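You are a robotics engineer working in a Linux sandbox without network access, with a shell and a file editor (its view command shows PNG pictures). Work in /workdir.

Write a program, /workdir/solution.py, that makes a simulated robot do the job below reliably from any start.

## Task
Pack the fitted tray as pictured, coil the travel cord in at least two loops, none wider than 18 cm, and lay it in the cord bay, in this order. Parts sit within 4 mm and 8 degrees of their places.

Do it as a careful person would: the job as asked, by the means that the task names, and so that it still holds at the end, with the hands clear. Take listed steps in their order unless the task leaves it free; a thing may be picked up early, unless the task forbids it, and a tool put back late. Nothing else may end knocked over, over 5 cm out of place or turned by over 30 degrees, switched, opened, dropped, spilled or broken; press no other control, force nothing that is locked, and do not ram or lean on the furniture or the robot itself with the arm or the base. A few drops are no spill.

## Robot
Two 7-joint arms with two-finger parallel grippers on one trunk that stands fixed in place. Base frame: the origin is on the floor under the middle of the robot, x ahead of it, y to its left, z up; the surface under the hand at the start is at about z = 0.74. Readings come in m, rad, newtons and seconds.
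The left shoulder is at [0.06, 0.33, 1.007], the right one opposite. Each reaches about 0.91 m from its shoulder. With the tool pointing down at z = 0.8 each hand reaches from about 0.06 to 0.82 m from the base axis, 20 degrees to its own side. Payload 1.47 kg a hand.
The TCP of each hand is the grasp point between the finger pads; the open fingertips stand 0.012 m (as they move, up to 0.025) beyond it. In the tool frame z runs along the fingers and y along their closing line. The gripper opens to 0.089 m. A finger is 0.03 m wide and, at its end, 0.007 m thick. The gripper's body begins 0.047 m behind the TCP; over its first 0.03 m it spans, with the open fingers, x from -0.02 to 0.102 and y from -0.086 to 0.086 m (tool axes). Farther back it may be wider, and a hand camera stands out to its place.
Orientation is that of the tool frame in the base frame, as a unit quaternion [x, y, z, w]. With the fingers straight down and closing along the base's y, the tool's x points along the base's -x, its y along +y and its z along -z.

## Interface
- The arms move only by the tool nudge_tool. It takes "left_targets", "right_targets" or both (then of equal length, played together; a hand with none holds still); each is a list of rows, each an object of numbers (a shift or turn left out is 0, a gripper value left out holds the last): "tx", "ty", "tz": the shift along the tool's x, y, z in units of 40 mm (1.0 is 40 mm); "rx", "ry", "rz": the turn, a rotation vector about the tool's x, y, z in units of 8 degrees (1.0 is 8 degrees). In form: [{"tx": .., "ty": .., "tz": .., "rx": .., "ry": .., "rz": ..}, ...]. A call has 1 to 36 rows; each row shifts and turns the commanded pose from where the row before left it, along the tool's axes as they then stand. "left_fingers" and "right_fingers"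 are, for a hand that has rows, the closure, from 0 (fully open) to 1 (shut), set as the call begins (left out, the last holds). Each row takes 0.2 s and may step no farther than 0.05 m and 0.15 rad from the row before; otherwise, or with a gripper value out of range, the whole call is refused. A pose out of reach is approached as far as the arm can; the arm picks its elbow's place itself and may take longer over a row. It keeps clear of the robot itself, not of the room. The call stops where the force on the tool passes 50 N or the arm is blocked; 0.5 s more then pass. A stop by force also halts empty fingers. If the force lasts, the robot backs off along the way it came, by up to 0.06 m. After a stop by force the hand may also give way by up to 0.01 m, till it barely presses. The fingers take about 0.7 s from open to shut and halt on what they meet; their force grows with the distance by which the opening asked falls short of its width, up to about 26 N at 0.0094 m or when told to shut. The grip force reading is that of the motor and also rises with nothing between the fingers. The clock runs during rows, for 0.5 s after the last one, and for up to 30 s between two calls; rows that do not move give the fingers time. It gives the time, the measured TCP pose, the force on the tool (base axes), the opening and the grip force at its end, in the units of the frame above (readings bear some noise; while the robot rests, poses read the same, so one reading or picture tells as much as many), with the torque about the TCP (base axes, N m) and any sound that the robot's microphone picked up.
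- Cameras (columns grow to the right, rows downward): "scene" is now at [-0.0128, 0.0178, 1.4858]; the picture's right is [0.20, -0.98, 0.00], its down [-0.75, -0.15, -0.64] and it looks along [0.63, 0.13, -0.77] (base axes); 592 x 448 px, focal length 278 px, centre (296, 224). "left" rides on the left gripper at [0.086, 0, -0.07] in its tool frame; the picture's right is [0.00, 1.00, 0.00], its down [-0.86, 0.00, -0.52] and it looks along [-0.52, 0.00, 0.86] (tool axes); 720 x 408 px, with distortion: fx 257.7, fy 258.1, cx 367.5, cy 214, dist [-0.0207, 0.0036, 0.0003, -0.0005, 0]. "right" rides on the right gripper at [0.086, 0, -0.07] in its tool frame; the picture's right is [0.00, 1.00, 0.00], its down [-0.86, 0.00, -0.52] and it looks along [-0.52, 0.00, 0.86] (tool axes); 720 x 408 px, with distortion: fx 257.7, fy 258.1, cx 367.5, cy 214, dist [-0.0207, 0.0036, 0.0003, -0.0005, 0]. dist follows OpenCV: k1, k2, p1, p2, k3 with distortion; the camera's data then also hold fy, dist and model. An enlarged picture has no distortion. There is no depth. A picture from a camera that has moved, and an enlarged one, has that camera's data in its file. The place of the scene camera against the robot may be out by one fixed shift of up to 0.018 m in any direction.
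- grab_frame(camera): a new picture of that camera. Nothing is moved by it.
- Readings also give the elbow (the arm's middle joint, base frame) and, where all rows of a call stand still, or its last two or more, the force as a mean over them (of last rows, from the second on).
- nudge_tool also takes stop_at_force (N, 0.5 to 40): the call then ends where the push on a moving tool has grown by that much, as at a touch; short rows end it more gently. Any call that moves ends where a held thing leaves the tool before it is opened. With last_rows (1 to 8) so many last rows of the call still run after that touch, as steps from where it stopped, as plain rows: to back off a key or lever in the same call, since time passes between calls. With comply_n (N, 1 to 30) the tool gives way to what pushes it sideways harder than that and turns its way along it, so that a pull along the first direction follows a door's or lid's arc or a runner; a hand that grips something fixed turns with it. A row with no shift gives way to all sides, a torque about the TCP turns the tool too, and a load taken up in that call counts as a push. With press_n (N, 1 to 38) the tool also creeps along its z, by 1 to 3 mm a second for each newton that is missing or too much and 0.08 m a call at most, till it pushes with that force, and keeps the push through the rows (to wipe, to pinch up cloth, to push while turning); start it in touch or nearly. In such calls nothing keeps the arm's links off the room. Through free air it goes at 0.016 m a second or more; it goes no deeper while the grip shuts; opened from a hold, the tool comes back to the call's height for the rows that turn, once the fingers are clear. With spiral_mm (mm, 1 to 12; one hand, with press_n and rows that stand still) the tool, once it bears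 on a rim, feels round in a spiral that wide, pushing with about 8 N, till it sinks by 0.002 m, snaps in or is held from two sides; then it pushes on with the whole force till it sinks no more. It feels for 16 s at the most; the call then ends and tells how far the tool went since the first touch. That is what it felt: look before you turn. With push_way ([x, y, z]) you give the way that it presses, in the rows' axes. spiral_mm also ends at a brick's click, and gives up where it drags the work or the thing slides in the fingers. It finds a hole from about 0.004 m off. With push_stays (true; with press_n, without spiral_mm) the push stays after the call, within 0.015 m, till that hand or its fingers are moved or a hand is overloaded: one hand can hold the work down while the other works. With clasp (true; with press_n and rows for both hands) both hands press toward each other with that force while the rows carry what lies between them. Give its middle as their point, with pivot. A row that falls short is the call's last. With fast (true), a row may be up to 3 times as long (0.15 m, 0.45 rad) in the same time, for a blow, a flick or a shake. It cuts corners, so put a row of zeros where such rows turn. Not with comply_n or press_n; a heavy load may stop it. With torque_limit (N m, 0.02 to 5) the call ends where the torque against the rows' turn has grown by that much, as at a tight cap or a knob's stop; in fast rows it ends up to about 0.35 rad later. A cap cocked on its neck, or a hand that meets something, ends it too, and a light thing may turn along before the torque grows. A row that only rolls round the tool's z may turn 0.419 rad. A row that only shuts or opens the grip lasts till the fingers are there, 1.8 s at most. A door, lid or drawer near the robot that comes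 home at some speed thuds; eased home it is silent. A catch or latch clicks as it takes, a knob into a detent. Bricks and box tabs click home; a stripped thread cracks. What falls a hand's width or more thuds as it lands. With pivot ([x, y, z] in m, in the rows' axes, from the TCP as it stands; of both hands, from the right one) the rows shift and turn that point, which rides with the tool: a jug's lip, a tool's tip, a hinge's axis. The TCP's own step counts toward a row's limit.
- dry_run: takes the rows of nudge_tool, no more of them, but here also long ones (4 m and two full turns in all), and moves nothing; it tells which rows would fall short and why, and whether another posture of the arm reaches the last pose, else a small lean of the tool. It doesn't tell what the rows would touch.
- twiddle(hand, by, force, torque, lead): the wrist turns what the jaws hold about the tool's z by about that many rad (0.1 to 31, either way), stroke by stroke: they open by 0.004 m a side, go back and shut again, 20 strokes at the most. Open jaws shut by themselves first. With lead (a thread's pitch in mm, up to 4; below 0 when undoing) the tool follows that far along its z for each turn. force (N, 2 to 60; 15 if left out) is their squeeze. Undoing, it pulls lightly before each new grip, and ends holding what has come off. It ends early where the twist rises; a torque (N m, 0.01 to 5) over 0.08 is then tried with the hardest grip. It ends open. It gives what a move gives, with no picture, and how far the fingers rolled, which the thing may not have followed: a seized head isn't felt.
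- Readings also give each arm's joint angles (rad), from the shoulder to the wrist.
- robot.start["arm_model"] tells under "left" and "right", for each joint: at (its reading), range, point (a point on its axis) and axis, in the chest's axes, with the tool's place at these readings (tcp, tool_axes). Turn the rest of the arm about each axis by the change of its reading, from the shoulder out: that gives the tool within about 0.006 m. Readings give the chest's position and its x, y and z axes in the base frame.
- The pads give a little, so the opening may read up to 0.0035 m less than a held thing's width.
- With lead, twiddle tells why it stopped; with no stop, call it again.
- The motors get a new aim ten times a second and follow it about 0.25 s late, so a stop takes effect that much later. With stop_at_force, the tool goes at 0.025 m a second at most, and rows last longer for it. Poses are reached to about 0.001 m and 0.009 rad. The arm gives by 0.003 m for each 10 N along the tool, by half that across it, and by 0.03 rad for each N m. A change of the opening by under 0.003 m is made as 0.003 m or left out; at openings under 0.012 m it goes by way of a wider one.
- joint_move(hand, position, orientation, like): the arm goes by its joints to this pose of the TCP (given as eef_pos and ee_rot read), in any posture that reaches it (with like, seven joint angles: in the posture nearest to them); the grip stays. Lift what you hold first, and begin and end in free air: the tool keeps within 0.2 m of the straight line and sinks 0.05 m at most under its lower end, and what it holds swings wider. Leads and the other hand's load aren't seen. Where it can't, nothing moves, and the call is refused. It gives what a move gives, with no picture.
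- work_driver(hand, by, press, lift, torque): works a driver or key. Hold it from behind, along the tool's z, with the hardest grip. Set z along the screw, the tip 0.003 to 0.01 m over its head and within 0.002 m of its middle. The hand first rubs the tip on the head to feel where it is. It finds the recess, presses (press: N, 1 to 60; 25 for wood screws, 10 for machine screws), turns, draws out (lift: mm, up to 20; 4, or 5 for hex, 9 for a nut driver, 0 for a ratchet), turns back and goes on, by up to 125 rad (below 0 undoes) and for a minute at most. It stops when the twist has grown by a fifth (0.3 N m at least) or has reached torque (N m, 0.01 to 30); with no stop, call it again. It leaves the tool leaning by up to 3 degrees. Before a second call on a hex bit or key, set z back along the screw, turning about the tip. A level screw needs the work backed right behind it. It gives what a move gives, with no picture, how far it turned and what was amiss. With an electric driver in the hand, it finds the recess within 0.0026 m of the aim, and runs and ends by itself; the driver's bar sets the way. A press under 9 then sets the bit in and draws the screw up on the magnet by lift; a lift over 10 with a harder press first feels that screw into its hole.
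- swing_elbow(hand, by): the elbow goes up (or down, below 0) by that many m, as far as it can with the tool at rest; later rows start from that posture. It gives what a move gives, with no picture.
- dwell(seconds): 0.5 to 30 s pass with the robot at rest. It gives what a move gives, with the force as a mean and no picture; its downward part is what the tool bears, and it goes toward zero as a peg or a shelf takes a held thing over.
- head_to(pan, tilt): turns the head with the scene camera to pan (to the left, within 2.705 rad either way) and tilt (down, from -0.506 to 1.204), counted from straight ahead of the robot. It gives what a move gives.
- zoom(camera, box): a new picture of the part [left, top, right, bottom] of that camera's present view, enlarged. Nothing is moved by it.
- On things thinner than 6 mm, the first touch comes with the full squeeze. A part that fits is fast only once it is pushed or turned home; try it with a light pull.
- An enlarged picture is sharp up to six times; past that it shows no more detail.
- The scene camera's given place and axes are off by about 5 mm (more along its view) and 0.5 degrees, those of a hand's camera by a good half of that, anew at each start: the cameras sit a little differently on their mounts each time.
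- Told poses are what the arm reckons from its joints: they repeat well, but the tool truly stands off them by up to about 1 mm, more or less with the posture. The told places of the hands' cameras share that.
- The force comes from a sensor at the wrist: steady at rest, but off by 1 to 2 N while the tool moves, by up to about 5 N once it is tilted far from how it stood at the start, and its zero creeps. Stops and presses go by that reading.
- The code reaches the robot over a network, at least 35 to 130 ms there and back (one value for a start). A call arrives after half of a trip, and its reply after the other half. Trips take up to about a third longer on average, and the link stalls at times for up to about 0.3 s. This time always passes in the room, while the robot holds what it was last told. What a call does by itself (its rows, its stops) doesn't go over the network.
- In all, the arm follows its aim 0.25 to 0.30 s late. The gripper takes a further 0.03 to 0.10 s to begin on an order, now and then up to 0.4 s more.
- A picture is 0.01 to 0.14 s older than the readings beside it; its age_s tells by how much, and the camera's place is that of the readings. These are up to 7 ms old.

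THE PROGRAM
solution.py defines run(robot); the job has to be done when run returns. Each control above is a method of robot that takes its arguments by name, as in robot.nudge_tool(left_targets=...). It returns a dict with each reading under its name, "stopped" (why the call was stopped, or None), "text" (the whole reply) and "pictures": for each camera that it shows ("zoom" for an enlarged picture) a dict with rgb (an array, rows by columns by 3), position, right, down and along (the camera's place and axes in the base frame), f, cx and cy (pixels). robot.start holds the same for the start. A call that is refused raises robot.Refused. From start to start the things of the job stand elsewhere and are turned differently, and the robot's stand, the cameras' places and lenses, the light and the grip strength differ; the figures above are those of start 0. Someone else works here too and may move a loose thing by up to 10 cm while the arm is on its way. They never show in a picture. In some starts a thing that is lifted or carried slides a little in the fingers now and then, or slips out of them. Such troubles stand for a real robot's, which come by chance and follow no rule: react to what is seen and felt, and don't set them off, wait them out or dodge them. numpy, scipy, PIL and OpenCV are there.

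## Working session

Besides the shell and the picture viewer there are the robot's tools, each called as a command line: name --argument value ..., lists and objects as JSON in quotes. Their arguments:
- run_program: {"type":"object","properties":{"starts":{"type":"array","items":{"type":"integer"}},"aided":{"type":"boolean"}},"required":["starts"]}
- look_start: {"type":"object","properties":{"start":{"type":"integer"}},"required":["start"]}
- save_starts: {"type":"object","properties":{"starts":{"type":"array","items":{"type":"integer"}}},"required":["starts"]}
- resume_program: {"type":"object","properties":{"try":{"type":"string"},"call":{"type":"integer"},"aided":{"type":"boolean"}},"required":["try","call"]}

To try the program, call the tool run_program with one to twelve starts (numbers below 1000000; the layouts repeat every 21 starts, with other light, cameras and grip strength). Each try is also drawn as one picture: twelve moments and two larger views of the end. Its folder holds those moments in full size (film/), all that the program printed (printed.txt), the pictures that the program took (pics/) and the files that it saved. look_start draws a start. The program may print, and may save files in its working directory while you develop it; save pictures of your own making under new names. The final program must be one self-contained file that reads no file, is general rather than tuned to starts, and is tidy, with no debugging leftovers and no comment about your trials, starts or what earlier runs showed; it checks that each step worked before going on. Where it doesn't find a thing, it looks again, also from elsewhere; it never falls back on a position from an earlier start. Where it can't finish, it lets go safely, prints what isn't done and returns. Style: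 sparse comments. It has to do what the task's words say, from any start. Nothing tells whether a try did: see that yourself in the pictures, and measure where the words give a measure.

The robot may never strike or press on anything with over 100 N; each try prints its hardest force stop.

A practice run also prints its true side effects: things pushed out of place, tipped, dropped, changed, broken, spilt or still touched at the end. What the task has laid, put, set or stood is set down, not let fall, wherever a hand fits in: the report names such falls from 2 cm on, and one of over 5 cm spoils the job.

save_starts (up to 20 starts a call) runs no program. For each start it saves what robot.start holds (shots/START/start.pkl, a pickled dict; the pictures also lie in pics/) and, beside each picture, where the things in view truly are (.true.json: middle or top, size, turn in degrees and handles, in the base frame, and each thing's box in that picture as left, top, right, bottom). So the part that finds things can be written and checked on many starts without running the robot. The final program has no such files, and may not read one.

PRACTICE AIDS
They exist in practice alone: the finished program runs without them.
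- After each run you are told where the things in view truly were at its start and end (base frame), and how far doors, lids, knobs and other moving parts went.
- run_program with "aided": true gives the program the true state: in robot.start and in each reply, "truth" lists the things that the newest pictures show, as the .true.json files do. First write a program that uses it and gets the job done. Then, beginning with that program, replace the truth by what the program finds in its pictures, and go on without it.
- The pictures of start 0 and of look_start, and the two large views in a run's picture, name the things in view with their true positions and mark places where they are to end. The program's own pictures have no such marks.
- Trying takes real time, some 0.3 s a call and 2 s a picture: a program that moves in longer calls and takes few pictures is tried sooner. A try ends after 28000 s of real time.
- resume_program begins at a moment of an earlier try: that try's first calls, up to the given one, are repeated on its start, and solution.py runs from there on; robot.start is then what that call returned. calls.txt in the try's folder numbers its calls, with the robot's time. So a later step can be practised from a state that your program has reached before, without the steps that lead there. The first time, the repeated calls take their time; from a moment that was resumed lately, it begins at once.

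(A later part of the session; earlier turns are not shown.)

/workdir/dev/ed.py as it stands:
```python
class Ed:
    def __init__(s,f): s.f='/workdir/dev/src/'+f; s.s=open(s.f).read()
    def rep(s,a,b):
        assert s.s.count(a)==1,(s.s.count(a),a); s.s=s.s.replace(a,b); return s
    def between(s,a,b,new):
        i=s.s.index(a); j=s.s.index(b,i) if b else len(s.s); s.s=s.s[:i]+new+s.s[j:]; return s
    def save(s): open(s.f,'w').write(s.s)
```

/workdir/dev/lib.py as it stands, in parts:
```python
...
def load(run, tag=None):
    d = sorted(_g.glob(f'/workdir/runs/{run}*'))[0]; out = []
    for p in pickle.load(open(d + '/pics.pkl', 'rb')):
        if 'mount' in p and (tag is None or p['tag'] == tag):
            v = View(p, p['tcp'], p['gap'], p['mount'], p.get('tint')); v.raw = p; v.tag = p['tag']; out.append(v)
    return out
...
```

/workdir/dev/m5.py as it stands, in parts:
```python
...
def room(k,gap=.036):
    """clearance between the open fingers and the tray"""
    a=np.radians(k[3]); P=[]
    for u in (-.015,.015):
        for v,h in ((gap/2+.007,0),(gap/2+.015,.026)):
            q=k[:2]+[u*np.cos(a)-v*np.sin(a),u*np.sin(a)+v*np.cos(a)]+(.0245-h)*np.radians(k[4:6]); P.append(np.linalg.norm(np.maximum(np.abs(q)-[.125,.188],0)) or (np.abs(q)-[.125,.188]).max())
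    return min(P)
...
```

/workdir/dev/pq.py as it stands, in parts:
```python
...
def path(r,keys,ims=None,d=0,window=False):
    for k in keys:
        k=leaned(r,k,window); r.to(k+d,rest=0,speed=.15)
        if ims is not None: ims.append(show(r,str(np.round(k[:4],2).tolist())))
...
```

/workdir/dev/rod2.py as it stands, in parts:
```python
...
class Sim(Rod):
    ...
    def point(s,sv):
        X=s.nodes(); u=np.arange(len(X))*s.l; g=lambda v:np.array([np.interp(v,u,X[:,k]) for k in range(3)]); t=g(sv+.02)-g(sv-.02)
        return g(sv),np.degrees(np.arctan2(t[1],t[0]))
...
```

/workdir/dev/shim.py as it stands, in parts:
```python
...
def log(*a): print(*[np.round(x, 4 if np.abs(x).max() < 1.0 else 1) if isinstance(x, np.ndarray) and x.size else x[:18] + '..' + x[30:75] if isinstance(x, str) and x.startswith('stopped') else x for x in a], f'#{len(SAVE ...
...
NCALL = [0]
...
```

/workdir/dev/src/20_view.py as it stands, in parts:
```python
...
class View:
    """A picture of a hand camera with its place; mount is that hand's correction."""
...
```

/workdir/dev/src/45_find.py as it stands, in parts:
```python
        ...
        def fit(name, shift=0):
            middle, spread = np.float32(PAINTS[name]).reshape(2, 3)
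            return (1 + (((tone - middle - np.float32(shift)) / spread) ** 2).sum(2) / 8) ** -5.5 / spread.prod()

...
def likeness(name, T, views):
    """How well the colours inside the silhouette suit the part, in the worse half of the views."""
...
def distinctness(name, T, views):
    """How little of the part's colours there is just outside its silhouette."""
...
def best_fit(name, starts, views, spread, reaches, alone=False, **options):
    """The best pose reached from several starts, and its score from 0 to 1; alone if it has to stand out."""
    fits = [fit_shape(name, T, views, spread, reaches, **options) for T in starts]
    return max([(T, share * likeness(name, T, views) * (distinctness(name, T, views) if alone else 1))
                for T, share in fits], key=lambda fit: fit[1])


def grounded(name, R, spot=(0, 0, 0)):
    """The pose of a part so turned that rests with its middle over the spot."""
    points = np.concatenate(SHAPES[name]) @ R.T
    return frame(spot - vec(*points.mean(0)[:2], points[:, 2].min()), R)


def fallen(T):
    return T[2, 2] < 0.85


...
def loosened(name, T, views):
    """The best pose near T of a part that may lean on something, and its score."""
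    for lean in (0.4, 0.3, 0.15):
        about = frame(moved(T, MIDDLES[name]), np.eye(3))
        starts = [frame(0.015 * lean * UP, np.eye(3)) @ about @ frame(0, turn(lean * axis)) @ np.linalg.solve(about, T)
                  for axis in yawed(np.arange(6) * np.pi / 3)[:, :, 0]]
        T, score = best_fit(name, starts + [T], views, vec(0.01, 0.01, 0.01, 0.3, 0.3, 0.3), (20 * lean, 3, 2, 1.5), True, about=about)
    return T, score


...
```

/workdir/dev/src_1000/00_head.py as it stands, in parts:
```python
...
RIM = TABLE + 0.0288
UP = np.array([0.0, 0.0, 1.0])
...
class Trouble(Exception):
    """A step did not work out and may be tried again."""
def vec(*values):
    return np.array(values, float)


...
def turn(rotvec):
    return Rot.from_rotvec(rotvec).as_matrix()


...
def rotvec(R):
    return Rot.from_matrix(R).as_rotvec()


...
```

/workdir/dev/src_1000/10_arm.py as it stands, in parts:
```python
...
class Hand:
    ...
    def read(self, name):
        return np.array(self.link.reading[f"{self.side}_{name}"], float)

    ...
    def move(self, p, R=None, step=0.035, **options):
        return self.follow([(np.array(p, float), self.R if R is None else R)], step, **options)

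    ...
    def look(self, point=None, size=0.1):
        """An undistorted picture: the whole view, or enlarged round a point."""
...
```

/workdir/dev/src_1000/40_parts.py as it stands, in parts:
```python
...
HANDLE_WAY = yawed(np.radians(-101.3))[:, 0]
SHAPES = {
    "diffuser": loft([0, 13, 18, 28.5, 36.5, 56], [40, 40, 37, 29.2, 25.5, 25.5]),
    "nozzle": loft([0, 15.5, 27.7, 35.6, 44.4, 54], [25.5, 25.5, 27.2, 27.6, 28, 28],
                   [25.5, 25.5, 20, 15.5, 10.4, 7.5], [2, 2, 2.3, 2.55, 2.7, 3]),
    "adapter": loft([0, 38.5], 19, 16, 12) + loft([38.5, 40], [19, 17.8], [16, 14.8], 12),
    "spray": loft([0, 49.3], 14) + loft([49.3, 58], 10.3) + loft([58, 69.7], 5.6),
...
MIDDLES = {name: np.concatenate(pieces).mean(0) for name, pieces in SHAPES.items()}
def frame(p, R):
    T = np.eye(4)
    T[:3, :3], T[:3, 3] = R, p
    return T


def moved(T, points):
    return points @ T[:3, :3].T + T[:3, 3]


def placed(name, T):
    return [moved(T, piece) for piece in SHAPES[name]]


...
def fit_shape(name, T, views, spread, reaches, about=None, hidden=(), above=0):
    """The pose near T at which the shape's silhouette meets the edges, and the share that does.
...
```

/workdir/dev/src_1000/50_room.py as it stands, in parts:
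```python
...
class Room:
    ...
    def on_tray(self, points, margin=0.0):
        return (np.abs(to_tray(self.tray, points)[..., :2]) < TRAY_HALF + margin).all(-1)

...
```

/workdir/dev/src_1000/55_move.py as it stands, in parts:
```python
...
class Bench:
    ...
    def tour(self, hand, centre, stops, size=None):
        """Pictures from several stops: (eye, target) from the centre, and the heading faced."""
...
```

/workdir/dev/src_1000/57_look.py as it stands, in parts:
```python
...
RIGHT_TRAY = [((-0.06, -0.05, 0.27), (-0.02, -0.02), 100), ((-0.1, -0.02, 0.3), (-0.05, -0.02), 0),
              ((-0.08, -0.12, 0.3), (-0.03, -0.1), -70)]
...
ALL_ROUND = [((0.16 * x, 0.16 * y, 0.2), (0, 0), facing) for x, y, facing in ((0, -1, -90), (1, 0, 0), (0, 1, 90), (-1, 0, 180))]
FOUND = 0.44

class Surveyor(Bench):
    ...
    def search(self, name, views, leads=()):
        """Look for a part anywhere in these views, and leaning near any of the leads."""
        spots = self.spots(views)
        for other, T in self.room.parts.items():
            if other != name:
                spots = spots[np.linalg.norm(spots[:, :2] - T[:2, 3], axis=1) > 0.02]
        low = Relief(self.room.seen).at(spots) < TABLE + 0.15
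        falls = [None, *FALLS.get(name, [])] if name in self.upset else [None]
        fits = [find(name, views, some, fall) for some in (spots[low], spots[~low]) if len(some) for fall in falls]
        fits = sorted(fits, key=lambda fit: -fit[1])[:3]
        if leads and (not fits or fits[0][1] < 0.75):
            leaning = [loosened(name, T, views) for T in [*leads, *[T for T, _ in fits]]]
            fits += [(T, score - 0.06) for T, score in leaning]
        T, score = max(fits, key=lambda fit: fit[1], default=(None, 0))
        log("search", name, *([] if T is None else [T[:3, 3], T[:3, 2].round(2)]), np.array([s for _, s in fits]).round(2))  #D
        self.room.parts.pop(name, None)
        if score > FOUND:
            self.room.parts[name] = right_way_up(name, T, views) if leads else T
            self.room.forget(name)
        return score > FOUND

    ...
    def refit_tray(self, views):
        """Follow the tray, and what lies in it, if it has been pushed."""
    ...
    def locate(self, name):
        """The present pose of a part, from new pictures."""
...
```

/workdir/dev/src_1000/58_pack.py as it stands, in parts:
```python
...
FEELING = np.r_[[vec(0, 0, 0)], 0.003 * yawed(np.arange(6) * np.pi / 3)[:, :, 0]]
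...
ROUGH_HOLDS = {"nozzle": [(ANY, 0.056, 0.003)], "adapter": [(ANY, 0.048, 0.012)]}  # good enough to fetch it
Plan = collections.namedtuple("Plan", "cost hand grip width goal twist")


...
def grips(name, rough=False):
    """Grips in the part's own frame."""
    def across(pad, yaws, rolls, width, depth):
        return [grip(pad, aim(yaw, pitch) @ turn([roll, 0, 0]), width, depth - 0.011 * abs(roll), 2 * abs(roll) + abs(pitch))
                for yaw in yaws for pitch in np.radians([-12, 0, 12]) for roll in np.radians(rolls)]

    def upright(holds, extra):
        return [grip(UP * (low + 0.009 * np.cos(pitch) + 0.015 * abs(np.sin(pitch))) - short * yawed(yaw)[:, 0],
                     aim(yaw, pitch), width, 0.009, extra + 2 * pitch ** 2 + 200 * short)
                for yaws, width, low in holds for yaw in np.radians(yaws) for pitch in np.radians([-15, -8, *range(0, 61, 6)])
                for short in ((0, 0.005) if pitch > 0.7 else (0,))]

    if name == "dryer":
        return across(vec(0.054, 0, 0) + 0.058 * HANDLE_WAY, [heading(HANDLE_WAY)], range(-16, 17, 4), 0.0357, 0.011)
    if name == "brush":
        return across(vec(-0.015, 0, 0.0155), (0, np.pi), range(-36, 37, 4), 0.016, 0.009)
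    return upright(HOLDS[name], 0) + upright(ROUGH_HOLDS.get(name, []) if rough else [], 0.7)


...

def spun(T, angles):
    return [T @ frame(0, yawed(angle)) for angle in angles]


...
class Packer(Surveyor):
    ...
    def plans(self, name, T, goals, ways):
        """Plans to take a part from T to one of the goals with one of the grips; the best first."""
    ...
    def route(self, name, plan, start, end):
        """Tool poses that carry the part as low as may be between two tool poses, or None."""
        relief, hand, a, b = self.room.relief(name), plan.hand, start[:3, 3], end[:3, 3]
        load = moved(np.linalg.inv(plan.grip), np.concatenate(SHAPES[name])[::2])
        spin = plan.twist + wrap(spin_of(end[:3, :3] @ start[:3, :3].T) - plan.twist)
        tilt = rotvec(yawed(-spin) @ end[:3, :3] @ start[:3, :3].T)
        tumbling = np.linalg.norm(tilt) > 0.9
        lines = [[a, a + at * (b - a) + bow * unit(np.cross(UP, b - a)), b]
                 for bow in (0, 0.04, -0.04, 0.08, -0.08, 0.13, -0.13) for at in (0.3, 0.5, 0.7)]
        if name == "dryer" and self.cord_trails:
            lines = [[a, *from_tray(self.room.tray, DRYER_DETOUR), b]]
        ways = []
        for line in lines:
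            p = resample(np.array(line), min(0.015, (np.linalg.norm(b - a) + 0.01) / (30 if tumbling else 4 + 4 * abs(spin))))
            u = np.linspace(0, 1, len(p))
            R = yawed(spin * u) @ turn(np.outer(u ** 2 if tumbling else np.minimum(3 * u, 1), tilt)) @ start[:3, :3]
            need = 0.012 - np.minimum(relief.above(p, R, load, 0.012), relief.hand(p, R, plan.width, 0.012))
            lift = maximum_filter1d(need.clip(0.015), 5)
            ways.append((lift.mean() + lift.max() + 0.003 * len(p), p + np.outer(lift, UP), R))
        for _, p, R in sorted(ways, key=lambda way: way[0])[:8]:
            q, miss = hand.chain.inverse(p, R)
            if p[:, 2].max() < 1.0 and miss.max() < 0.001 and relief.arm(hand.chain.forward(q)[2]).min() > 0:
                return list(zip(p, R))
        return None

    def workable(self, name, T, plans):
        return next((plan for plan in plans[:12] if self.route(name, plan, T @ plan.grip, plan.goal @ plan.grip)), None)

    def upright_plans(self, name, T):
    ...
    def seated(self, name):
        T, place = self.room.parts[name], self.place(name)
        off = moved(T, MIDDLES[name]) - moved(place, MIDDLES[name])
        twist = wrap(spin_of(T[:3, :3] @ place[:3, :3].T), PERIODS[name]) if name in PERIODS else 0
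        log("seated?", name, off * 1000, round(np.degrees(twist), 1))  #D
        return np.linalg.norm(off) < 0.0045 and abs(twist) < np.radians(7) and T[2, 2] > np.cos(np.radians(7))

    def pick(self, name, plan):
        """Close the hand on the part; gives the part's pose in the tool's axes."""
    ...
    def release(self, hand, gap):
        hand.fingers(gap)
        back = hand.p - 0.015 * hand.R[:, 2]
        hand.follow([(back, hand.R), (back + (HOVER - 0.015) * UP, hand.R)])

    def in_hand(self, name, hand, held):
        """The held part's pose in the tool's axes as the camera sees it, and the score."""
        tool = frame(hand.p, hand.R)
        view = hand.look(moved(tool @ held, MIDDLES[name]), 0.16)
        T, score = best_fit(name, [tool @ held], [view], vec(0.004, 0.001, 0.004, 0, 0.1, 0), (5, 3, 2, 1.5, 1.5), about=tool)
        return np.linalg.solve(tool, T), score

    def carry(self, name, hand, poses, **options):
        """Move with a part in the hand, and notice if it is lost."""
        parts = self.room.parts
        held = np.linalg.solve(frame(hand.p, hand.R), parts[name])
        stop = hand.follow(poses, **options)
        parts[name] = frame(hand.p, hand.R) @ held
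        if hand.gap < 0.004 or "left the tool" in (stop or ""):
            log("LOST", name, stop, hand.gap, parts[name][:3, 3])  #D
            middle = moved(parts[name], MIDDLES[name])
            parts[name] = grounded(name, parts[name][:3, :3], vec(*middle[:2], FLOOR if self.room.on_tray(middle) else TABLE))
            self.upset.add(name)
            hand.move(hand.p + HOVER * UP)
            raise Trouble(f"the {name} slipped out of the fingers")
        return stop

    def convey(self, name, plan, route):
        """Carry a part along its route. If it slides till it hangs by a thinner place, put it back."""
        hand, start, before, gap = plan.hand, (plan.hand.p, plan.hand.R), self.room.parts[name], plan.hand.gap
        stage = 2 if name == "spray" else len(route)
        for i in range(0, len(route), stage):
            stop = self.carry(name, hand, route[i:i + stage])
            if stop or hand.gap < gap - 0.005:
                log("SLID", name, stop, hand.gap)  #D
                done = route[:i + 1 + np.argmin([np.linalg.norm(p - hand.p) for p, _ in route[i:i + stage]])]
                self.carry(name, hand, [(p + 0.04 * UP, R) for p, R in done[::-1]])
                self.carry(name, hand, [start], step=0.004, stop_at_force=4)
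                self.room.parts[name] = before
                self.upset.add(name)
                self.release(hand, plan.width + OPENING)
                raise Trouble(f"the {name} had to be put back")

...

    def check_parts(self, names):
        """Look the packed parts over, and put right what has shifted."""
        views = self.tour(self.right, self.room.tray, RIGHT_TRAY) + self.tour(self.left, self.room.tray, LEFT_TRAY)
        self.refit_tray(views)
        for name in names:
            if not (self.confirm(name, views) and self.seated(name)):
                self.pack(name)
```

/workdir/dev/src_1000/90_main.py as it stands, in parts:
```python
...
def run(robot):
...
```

```bash
cd /workdir && cat > /tmp/e2.py <<'E'
import sys; sys.path.insert(0,'/workdir/dev')
from ed import Ed
e=Ed('45_find.py')
e.rep('''def grounded(''','''def closeness(name, T, views):
    """The score of a pose if each picture may be a little off; it tells like postures apart."""
    shares = np.array([fit_shape(name, T, [view], vec(0.003, 0.003, 0.003, 0, 0, 0), (3.5, 2.5, 1.5, 1.5))[1] for view in views])
    return shares.sum() / max((shares > 0).sum(), min(2, len(views))) * likeness(name, T, views) * distinctness(name, T, views)


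def grounded(''')
e.rep('''    """The best pose near T of a part that may lean on something, and its score."""''','''    """The best pose near T of a part that may lean on something."""''')
e.rep("T, score = best_fit(name, starts + [T], views, vec(0.01, 0.01, 0.01, 0.3, 0.3, 0.3), (20 * lean, 3, 2, 1.5), True, about=about)\n    return T, score",
      "T, _ = best_fit(name, starts + [T], views, vec(0.01, 0.01, 0.01, 0.3, 0.3, 0.3), (20 * lean, 3, 2, 1.5), True, about=about)\n    return T")
e.save()
e=Ed('40_parts.py')
e.rep('''def placed(''','''def hinged(point, spin):
    """A turn about an axis through the point."""
    return frame(point - turn(spin) @ point, turn(spin))


def placed(''')
e.save()
e=Ed('57_look.py')
e.rep("FOUND = 0.44","FOUND = 0.38")
e.between('''        fits = sorted(fits, key=lambda fit: -fit[1])[:3]''','''        T, score = max(''','''        if name in self.upset:
            fits = [(T, closeness(name, T, views)) for T, _ in fits]
        fits = sorted(fits, key=lambda fit: -fit[1])[:3]
        if leads and (not fits or fits[0][1] < 0.72):
            leaning = [loosened(name, T, views) for T in [*leads, *[T for T, _ in fits]]]
            fits += [(T, closeness(name, T, views) - 0.06) for T in leaning]
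''')
e.save()
e=Ed('58_pack.py')
e.rep('''Plan = collections.namedtuple("Plan", "cost hand grip width goal twist")
''','''# Parts that are held off their middle may sag: the point held, the greatest angle, and the hinge at their heavy end.
Sag = collections.namedtuple("Sag", "pad most heel axis")
SAGS = {"dryer": Sag(vec(0.054, 0, 0) + 0.058 * HANDLE_WAY, 0.95, vec(0.07, 0, 0), vec(1, 0, 0)),
        "brush": Sag(vec(-0.015, 0, 0.0155), 0.65, vec(0.073, 0, 0), vec(0, 1, 0))}
Plan = collections.namedtuple("Plan", "cost hand grip width goal twist route", defaults=[None])
''')
e.rep("across(vec(0.054, 0, 0) + 0.058 * HANDLE_WAY, [heading","across(SAGS[name].pad, [heading")
e.rep("across(vec(-0.015, 0, 0.0155), (0","across(SAGS[name].pad, (0")
e.rep('''def spun(''','''def sagged(name, held, count=1, most=None):
    """Poses in the tool's axes of a held part as it pivots between the pads, its heavy end down."""
    if name not in SAGS:
        return [held]
    pad, heel = moved(held, SAGS[name].pad), moved(held, SAGS[name].heel)
    angles = np.linspace(0, SAGS[name].most if most is None else most, count + 1) * np.sign(pad - heel)[0]
    return [hinged(pad, vec(0, angle, 0)) @ held for angle in angles]


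def laying(name, plan, held):
    """Tool poses that set a part down: one, or if it sags, several that lay it on its heavy end and then flat."""
    if name not in SAGS:
        return [plan.goal @ np.linalg.inv(held)]
    sag, level = SAGS[name], np.linalg.inv(plan.grip)
    angle = rotvec(held[:3, :3] @ level[:3, :3].T)[1] * np.sign(moved(level, sag.pad) - moved(level, sag.heel))[0]
    poses = sagged(name, held, int(np.ceil(angle / 0.1)) if angle > 0.08 else 0, -angle)
    turns = [rotvec(poses[-1][:3, :3].T @ T[:3, :3]) @ sag.axis for T in poses]
    return [plan.goal @ hinged(sag.heel, angle * sag.axis) @ np.linalg.inv(T) for T, angle in zip(poses, turns)]


def spun(''')
e.rep("load = moved(np.linalg.inv(plan.grip), np.concatenate(SHAPES[name])[::2])","load = np.concatenate([moved(T, np.concatenate(SHAPES[name])[::2]) for T in sagged(name, np.linalg.inv(plan.grip))])")
e.rep('''        return next((plan for plan in plans[:12] if self.route(name, plan, T @ plan.grip, plan.goal @ plan.grip)), None)
''','''        routed = (plan._replace(route=self.route(name, plan, T @ plan.grip, plan.goal @ plan.grip)) for plan in plans[:12])
        return next((plan for plan in routed if plan.route), None)
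''')
e.between("    def in_hand(","    def carry(",'''    def in_hand(self, name, hand, poses):
        """The held part's pose in the tool's axes, fitted to a new picture from each of these."""
        tool = frame(hand.p, hand.R)
        view = hand.look(moved(tool @ poses[0], MIDDLES[name]), 0.16)
        T, score = best_fit(name, [tool @ T for T in poses], [view], vec(0.004, 0.001, 0.004, 0, 0.1, 0), (5, 3, 2, 1.5, 1.5), about=tool)
        log("in hand", (np.linalg.solve(tool, T) - poses[0])[:3, 3] * 1000, np.degrees(rotvec(tool[:3, :3].T @ T[:3, :3] @ poses[0][:3, :3].T)[1]).round(1), round(score, 2))  #D
        return np.linalg.solve(tool, T)

''')
e.between("    def convey(","    def check_parts(",'''    def convey(self, name, hand, route):
        """Carry a part along its route till it is held up or slides to a thinner place; gives the way come, if so."""
        gap, stage = hand.gap, 2 if name == "spray" else len(route)
        for i in range(0, len(route), stage):
            stop = self.carry(name, hand, route[i:i + stage])
            if stop or hand.gap < gap - 0.005:
                log("SLID", name, stop, hand.gap)  #D
                return route[:i + 1 + np.argmin([np.linalg.norm(p - hand.p) for p, _ in route[i:i + stage]])]
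        return None

    def set_down(self, name, plan, held):
        """Lower the part by touch; where it bears on a rim, try a little to the side. Tells if it went down."""
        hand, tools = plan.hand, laying(name, plan, held)
        p, R, high = tools[0][:3, 3], tools[0][:3, :3], []
        for shift in [*FEELING, None]:
            at = p + (FEELING[np.argmin(np.array(high) - 0.002 * (np.arange(len(high)) == 0))] if shift is None else shift)
            self.carry(name, hand, [(vec(*at[:2], max(hand.p[2] + 0.004 * bool(high), p[2] + 0.02)), R), (at + 0.02 * UP, R)], stop_at_force=6)
            self.carry(name, hand, [(at - 0.004 * UP, R)], step=0.002, stop_at_force=4)
            high.append(hand.p[2] - p[2])
            log("down", len(tools), (hand.p - p) * 1000, hand.read("wrist_force"))  #D
            if high[-1] < (0.0105 if name in SAGS else 0.0055):
                break
        if high[-1] > 0.0105:
            return False
        if name in SAGS and (len(tools) > 1 or high[-1] > 0.002):
            self.carry(name, hand, [(T[:3, 3] + at - p, T[:3, :3]) for T in tools], step=0.003, stop_at_force=9)
            log("laid", (hand.p - tools[-1][:3, 3]) * 1000, hand.read("wrist_force"))  #D
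        if name == "cap" and plan.goal[2, 3] > RIM:
            for force in (16, 24):
                self.carry(name, hand, [(hand.p - 0.012 * UP, R)], step=0.001, stop_at_force=force)
                log("push", force, (hand.p - p) * 1000, hand.read("wrist_force"))  #D
                if hand.p[2] - p[2] < high[-1] - 0.0011:
                    break
            hand.move(vec(*at[:2], hand.p[2] + 0.0005), R)
        return True

    def transfer(self, name, plan):
        """Take a part to the plan's goal, or else back to where it was."""
        hand, parts = plan.hand, self.room.parts
        held = self.pick(name, plan)
        start, before, first = (hand.p, hand.R), parts[name], self.in_hand(name, hand, [held])
        route = self.route(name, plan, frame(*start), plan.goal @ np.linalg.inv(held)) or plan.route
        route = route[:1] + route[1::2] + route[-1:]
        back = self.convey(name, hand, route)
        log("carried", "lift", round(max(p[2] for p, _ in route) - start[0][2], 3), round(hand.gap, 4), hand.read("wrist_force"))  #D
        if not back:
            second = self.in_hand(name, hand, sagged(name, first, 8))
            slide = second @ np.linalg.inv(first)
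            if np.abs(second - first)[:3, 3].max() > 0.0035 or np.linalg.norm(rotvec(slide[:3, :3])) > 0.08:
                held = slide @ held
            if not self.set_down(name, plan, held) and self.room.on_tray(plan.goal[:3, 3]):
                back = route
        if back:
            self.carry(name, hand, [(p + 0.02 * UP, R) for p, R in back[::-1]])
            self.carry(name, hand, [start], step=0.004, stop_at_force=9 if name in SAGS else 4)
        if back or fallen(before):
            self.upset.add(name)
        parts[name] = before if back else plan.goal
        self.cord_trails &= name != "dryer" or bool(back)
        self.release(hand, plan.width + 0.008)
        if back:
            self.refit_tray(self.tour(self.right, self.room.tray, RIGHT_TRAY))
            raise Trouble(f"the {name} had to be put back")

    def pack(self, name):
        for _ in range(12):
            try:
                T = self.locate(name)
                if self.seated(name):
                    return
                plan = self.plan(name, T)
                log("plan", name, plan.hand.side, round(plan.cost, 2), "tilt", round(np.degrees(np.arccos(-0.9999 * (T @ plan.grip)[2, 2]))), "spin", round(np.degrees(plan.twist)), plan.goal[:3, 3], NCALL[0])  #D
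                self.transfer(name, plan)
            except Trouble as trouble:
                print(trouble)
                log("TROUBLE", trouble, NCALL[0])  #D
        raise Trouble(f"the {name} is not in its place")

''')
e.save()
E
python3 /tmp/e2.py && cat > dev/t_sag.py <<'E'
import os; os.environ['OMP_NUM_THREADS']='1'
import sys,re; sys.path.insert(0,'/workdir/dev')
from t_s12 import *
import glob, multiprocessing as mp
cv2.setNumThreads(1)
RUNS=[x.split('/')[-1] for p in ('051','055','056') for x in sorted(glob.glob(f'runs/{p}*'))]
def one(run):
    L=open(f'runs/{run}/log.txt').read().split('\n'); P=pickle.load(open(f'runs/{run}/pics.pkl','rb')); out=[]; name=None
    def V(i): p=P[i]; return View(p,p['tcp'],p['gap'],p['mount'],p['tint'])
    for l in L:
        if l.startswith('gripped'): name=l.split()[1]; f=l.split()[-2]
        if l.startswith('second') and name in SAGS:
            n=int(l.split('#')[-1]); a,b=V(n-2),V(n-1); sp=vec(.004,.001,.004,0,.1,0); ta,tb=frame(a.tcp,a.tool),frame(b.tcp,b.tool)
            z=vec(*turn([.24,.14,0])[2]) if name=='dryer' else UP
            G=sorted([g[0] for g in grips(name)],key=lambda G:np.linalg.norm((ta@np.linalg.inv(G))[2,:3]-z))[:2]
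            T,s1=best_fit(name,[ta@np.linalg.inv(g) for g in G],[a],sp,(5,3,2,1.5,1.5),about=ta); first=np.linalg.solve(ta,T)
            fits=[best_fit(name,[tb@h],[b],sp,(5,3,2,1.5,1.5),about=tb) for h in sagged(name,first,8)]
            T,s2=max(fits,key=lambda f:f[1]); sec=np.linalg.solve(tb,T); pad=SAGS[name].pad
            out.append(f"{run[-2:]} {name} {f}N s1 {s1:.2f} s2 {s2:.2f} (flat {fits[0][1]:.2f}) ang {np.degrees(rotvec(sec[:3,:3]@first[:3,:3].T)[1]):.0f} pad {((moved(sec,pad)-moved(first,pad))*1000).round()}")
    return out
if __name__=='__main__':
    with mp.Pool(2) as p: R=sum(p.map(one,RUNS,1),[])
    for n in SAGS:
        r=[x for x in R if n in x]; print(len(r)); print('\n'.join(x for x in r if abs(float(x.split('ang ')[1].split()[0]))>2))
E
time python3 dev/t_sag.py
```

```text
30
12 dryer 28.0N s1 0.51 s2 0.49 (flat 0.49) ang 4 pad [-0.  0.  0.]
18 dryer 27.6N s1 0.52 s2 0.47 (flat 0.47) ang -3 pad [ 1.  0. -2.]
21 dryer 28.0N s1 0.46 s2 0.50 (flat 0.39) ang 12 pad [-1.  1. -1.]
26 dryer 20.8N s1 0.54 s2 0.48 (flat 0.28) ang 16 pad [-1. -1. -6.]
30 dryer 27.7N s1 0.54 s2 0.57 (flat 0.57) ang 5 pad [-0.  0. -1.]
31 dryer 27.7N s1 0.52 s2 0.48 (flat 0.48) ang -3 pad [ 0.  0. -2.]
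32 dryer 21.2N s1 0.48 s2 0.44 (flat 0.28) ang 12 pad [ 1. -1. -4.]
33 dryer 28.1N s1 0.47 s2 0.49 (flat 0.43) ang 13 pad [-0.  1. -2.]
37 dryer 21.9N s1 0.41 s2 0.32 (flat 0.26) ang 15 pad [ 1. -0. -0.]
49 dryer 27.6N s1 0.53 s2 0.47 (flat 0.47) ang -3 pad [ 0.  0. -2.]
39
15 brush 28.0N s1 0.77 s2 0.79 (flat 0.78) ang 6 pad [ 1. -0.  3.]
19 brush 26.0N s1 0.76 s2 0.82 (flat 0.80) ang 6 pad [ 1. -0.  4.]
19 brush 25.7N s1 0.76 s2 0.80 (flat 0.76) ang 5 pad [ 0. -0.  1.]
21 brush 27.7N s1 0.78 s2 0.76 (flat 0.76) ang 14 pad [ 1. -0.  5.]
22 brush 27.9N s1 0.79 s2 0.83 (flat 0.82) ang 10 pad [0. 0. 2.]
24 brush 27.5N s1 0.65 s2 0.80 (flat 0.72) ang 3 pad [-1. -0.  2.]
24 brush 27.5N s1 0.52 s2 0.53 (flat 0.47) ang 37 pad [ 0. -1. -2.]
26 brush 20.9N s1 0.46 s2 0.57 (flat 0.56) ang -26 pad [ 0.  2. -3.]
28 brush 28.2N s1 0.76 s2 0.79 (flat 0.78) ang 3 pad [ 1. -0.  2.]
31 brush 28.0N s1 0.74 s2 0.80 (flat 0.79) ang 5 pad [-1.  0.  2.]
32 brush 21.2N s1 0.54 s2 0.61 (flat 0.48) ang 18 pad [-0. -0.  0.]
36 brush 27.7N s1 0.72 s2 0.78 (flat 0.77) ang 4 pad [1. 0. 2.]
42 brush 28.0N s1 0.75 s2 0.82 (flat 0.35) ang 17 pad [-0.  0.  7.]
43 brush 22.8N s1 0.74 s2 0.77 (flat 0.76) ang 3 pad [0. 0. 2.]
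44 brush 27.8N s1 0.64 s2 0.65 (flat 0.64) ang -3 pad [ 2. -0. -2.]
45 brush 21.1N s1 0.75 s2 0.82 (flat 0.74) ang 7 pad [1. 0. 2.]
46 brush 22.5N s1 0.72 s2 0.82 (flat 0.77) ang 6 pad [ 0. -0.  3.]
47 brush 26.7N s1 0.75 s2 0.83 (flat 0.75) ang 3 pad [0. 0. 2.]
real	0m19.652s
user	0m33.348s
sys	0m3.914s
```

```bash
cd /workdir && wc -l dev/src/*.py && cat dev/mk.sh && cat dev/e_all.py && cat dev/shim.py
```

```text
    67 dev/src/00_head.py
   150 dev/src/10_arm.py
    89 dev/src/20_view.py
    43 dev/src/30_fit.py
   112 dev/src/35_tray.py
   109 dev/src/40_parts.py
   198 dev/src/45_find.py
   118 dev/src/50_room.py
    86 dev/src/55_move.py
   186 dev/src/57_look.py
   342 dev/src/58_pack.py
    92 dev/src/60_trace.py
   428 dev/src/62_coil.py
    30 dev/src/90_main.py
  2050 total
#!/bin/sh
cd /workdir; cat dev/src/*.py dev/shim.py "$@" > solution.py; python3 -m py_compile solution.py
_run=run
def run(robot):
    import traceback
    global Coiler
    shim(robot); b=Coiler(robot); spy(b); C=Coiler; Coiler=lambda r: b; co=b.coil
    def coil(): keep(b); log('PACKED at call', NCALL[0]); co()
    b.coil=coil
    try: _run(robot)
    except Exception: print(traceback.format_exc()[-600:])
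    finally: Coiler=C; dump(); keep(b)
import pickle
def shim(robot):
    if 'arm_model' not in robot.start:
        r = robot.dwell(seconds=0.5); robot.start.update({k: v for k, v in r.items() if k != 'pictures'})
        robot.start['chest position'] = [0, 0, 0]; robot.start['chest axes'] = np.eye(3); robot.start['arm_model'] = {}
        for h, g in (('left', 1), ('right', -1)):
            y = .33 * g
            robot.start['arm_model'][h] = dict(at=[0] * 7, range=[[-3.05433, 3.05433], [-2.02458, 2.05949], [-3.05433, 3.05433], [-0.05236, 3.15905], [-3.05433, 3.05433], [-1.65806, 3.10669], [-3.05433, 3.05433]],
                 point=[[.06, y, 1.007], [.06, y, 1.007], [.06, y, 1.3], [.1125, y, 1.3], [.035, y, 1.6425], [.035, y, 1.6425], [-.041, y, 1.7395]],
                 axis=[[0, 0, -g], [0, 1., 0]] * 3 + [[0, 0, -g]], tcp=[-.041, y, 1.8893], tool_axes=np.diag([-1., -1, 1]))
SAVED = []; TAG = ['']
_init = View.__init__
def _keep(self, picture, tcp, gap, mount, tint=None):
    _init(self, picture, tcp, gap, mount, tint); self.n = len(SAVED)
    SAVED.append(dict(picture, tcp=tcp, gap=gap, mount=np.array(mount), tint=tint, tag=TAG[0]))
View.__init__ = _keep
def dump(): pickle.dump(SAVED, open('pics.pkl', 'wb'))
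CAL0 = {'left': np.array([-2.0, 0.8, -8.1, 0.7, -0.3, 2.3]) / 1000, 'right': np.array([-3.2, -0.4, 3.5, -0.3, -0.9, -4.3]) / 1000}
np.set_printoptions(precision=4, suppress=True, linewidth=200)
def log(*a): print(*[np.round(x, 4 if np.abs(x).max() < 1.0 else 1) if isinstance(x, np.ndarray) and x.size else x[:18] + '..' + x[30:75] if isinstance(x, str) and x.startswith('stopped') else x for x in a], f'#{len(SAVED)}', file=open('log.txt', 'a'), flush=True)
def keep(b): pickle.dump((b.room.tray, b.room.parts, b.left.mount, b.left.tint, b.right.mount, b.right.tint, b.room.seen, b.room.walls), open('room.pkl', 'wb'))
TN={'diffuser':'diffuser bowl','nozzle':'styling nozzle','adapter':'plug adapter','spray':'heat spray','cap':'heat spray cap','brush':'round brush','dryer':'blue travel dryer','plug':'travel dryer plug','tray':'fitted tray'}
def truth(b, name):
    t = b.link.reading.get('truth') or []; t = t['things'] if isinstance(t, dict) else t
    return next((x for x in t if x['name'] == TN[name]), None)
def spy(b):
    cf = b.confirm
    def confirm(name, views, *a):
        out = cf(name, views, *a); t = truth(b, name)
        if t and not out: log('TRUEAT', name, t['centre'], t['tilt'], t['yaw'])
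        return out
    b.confirm = confirm
NCALL = [0]
_call = Link.call
def counted(self, control, **a): NCALL[0] += 1; return _call(self, control, **a)
Link.call = counted
```

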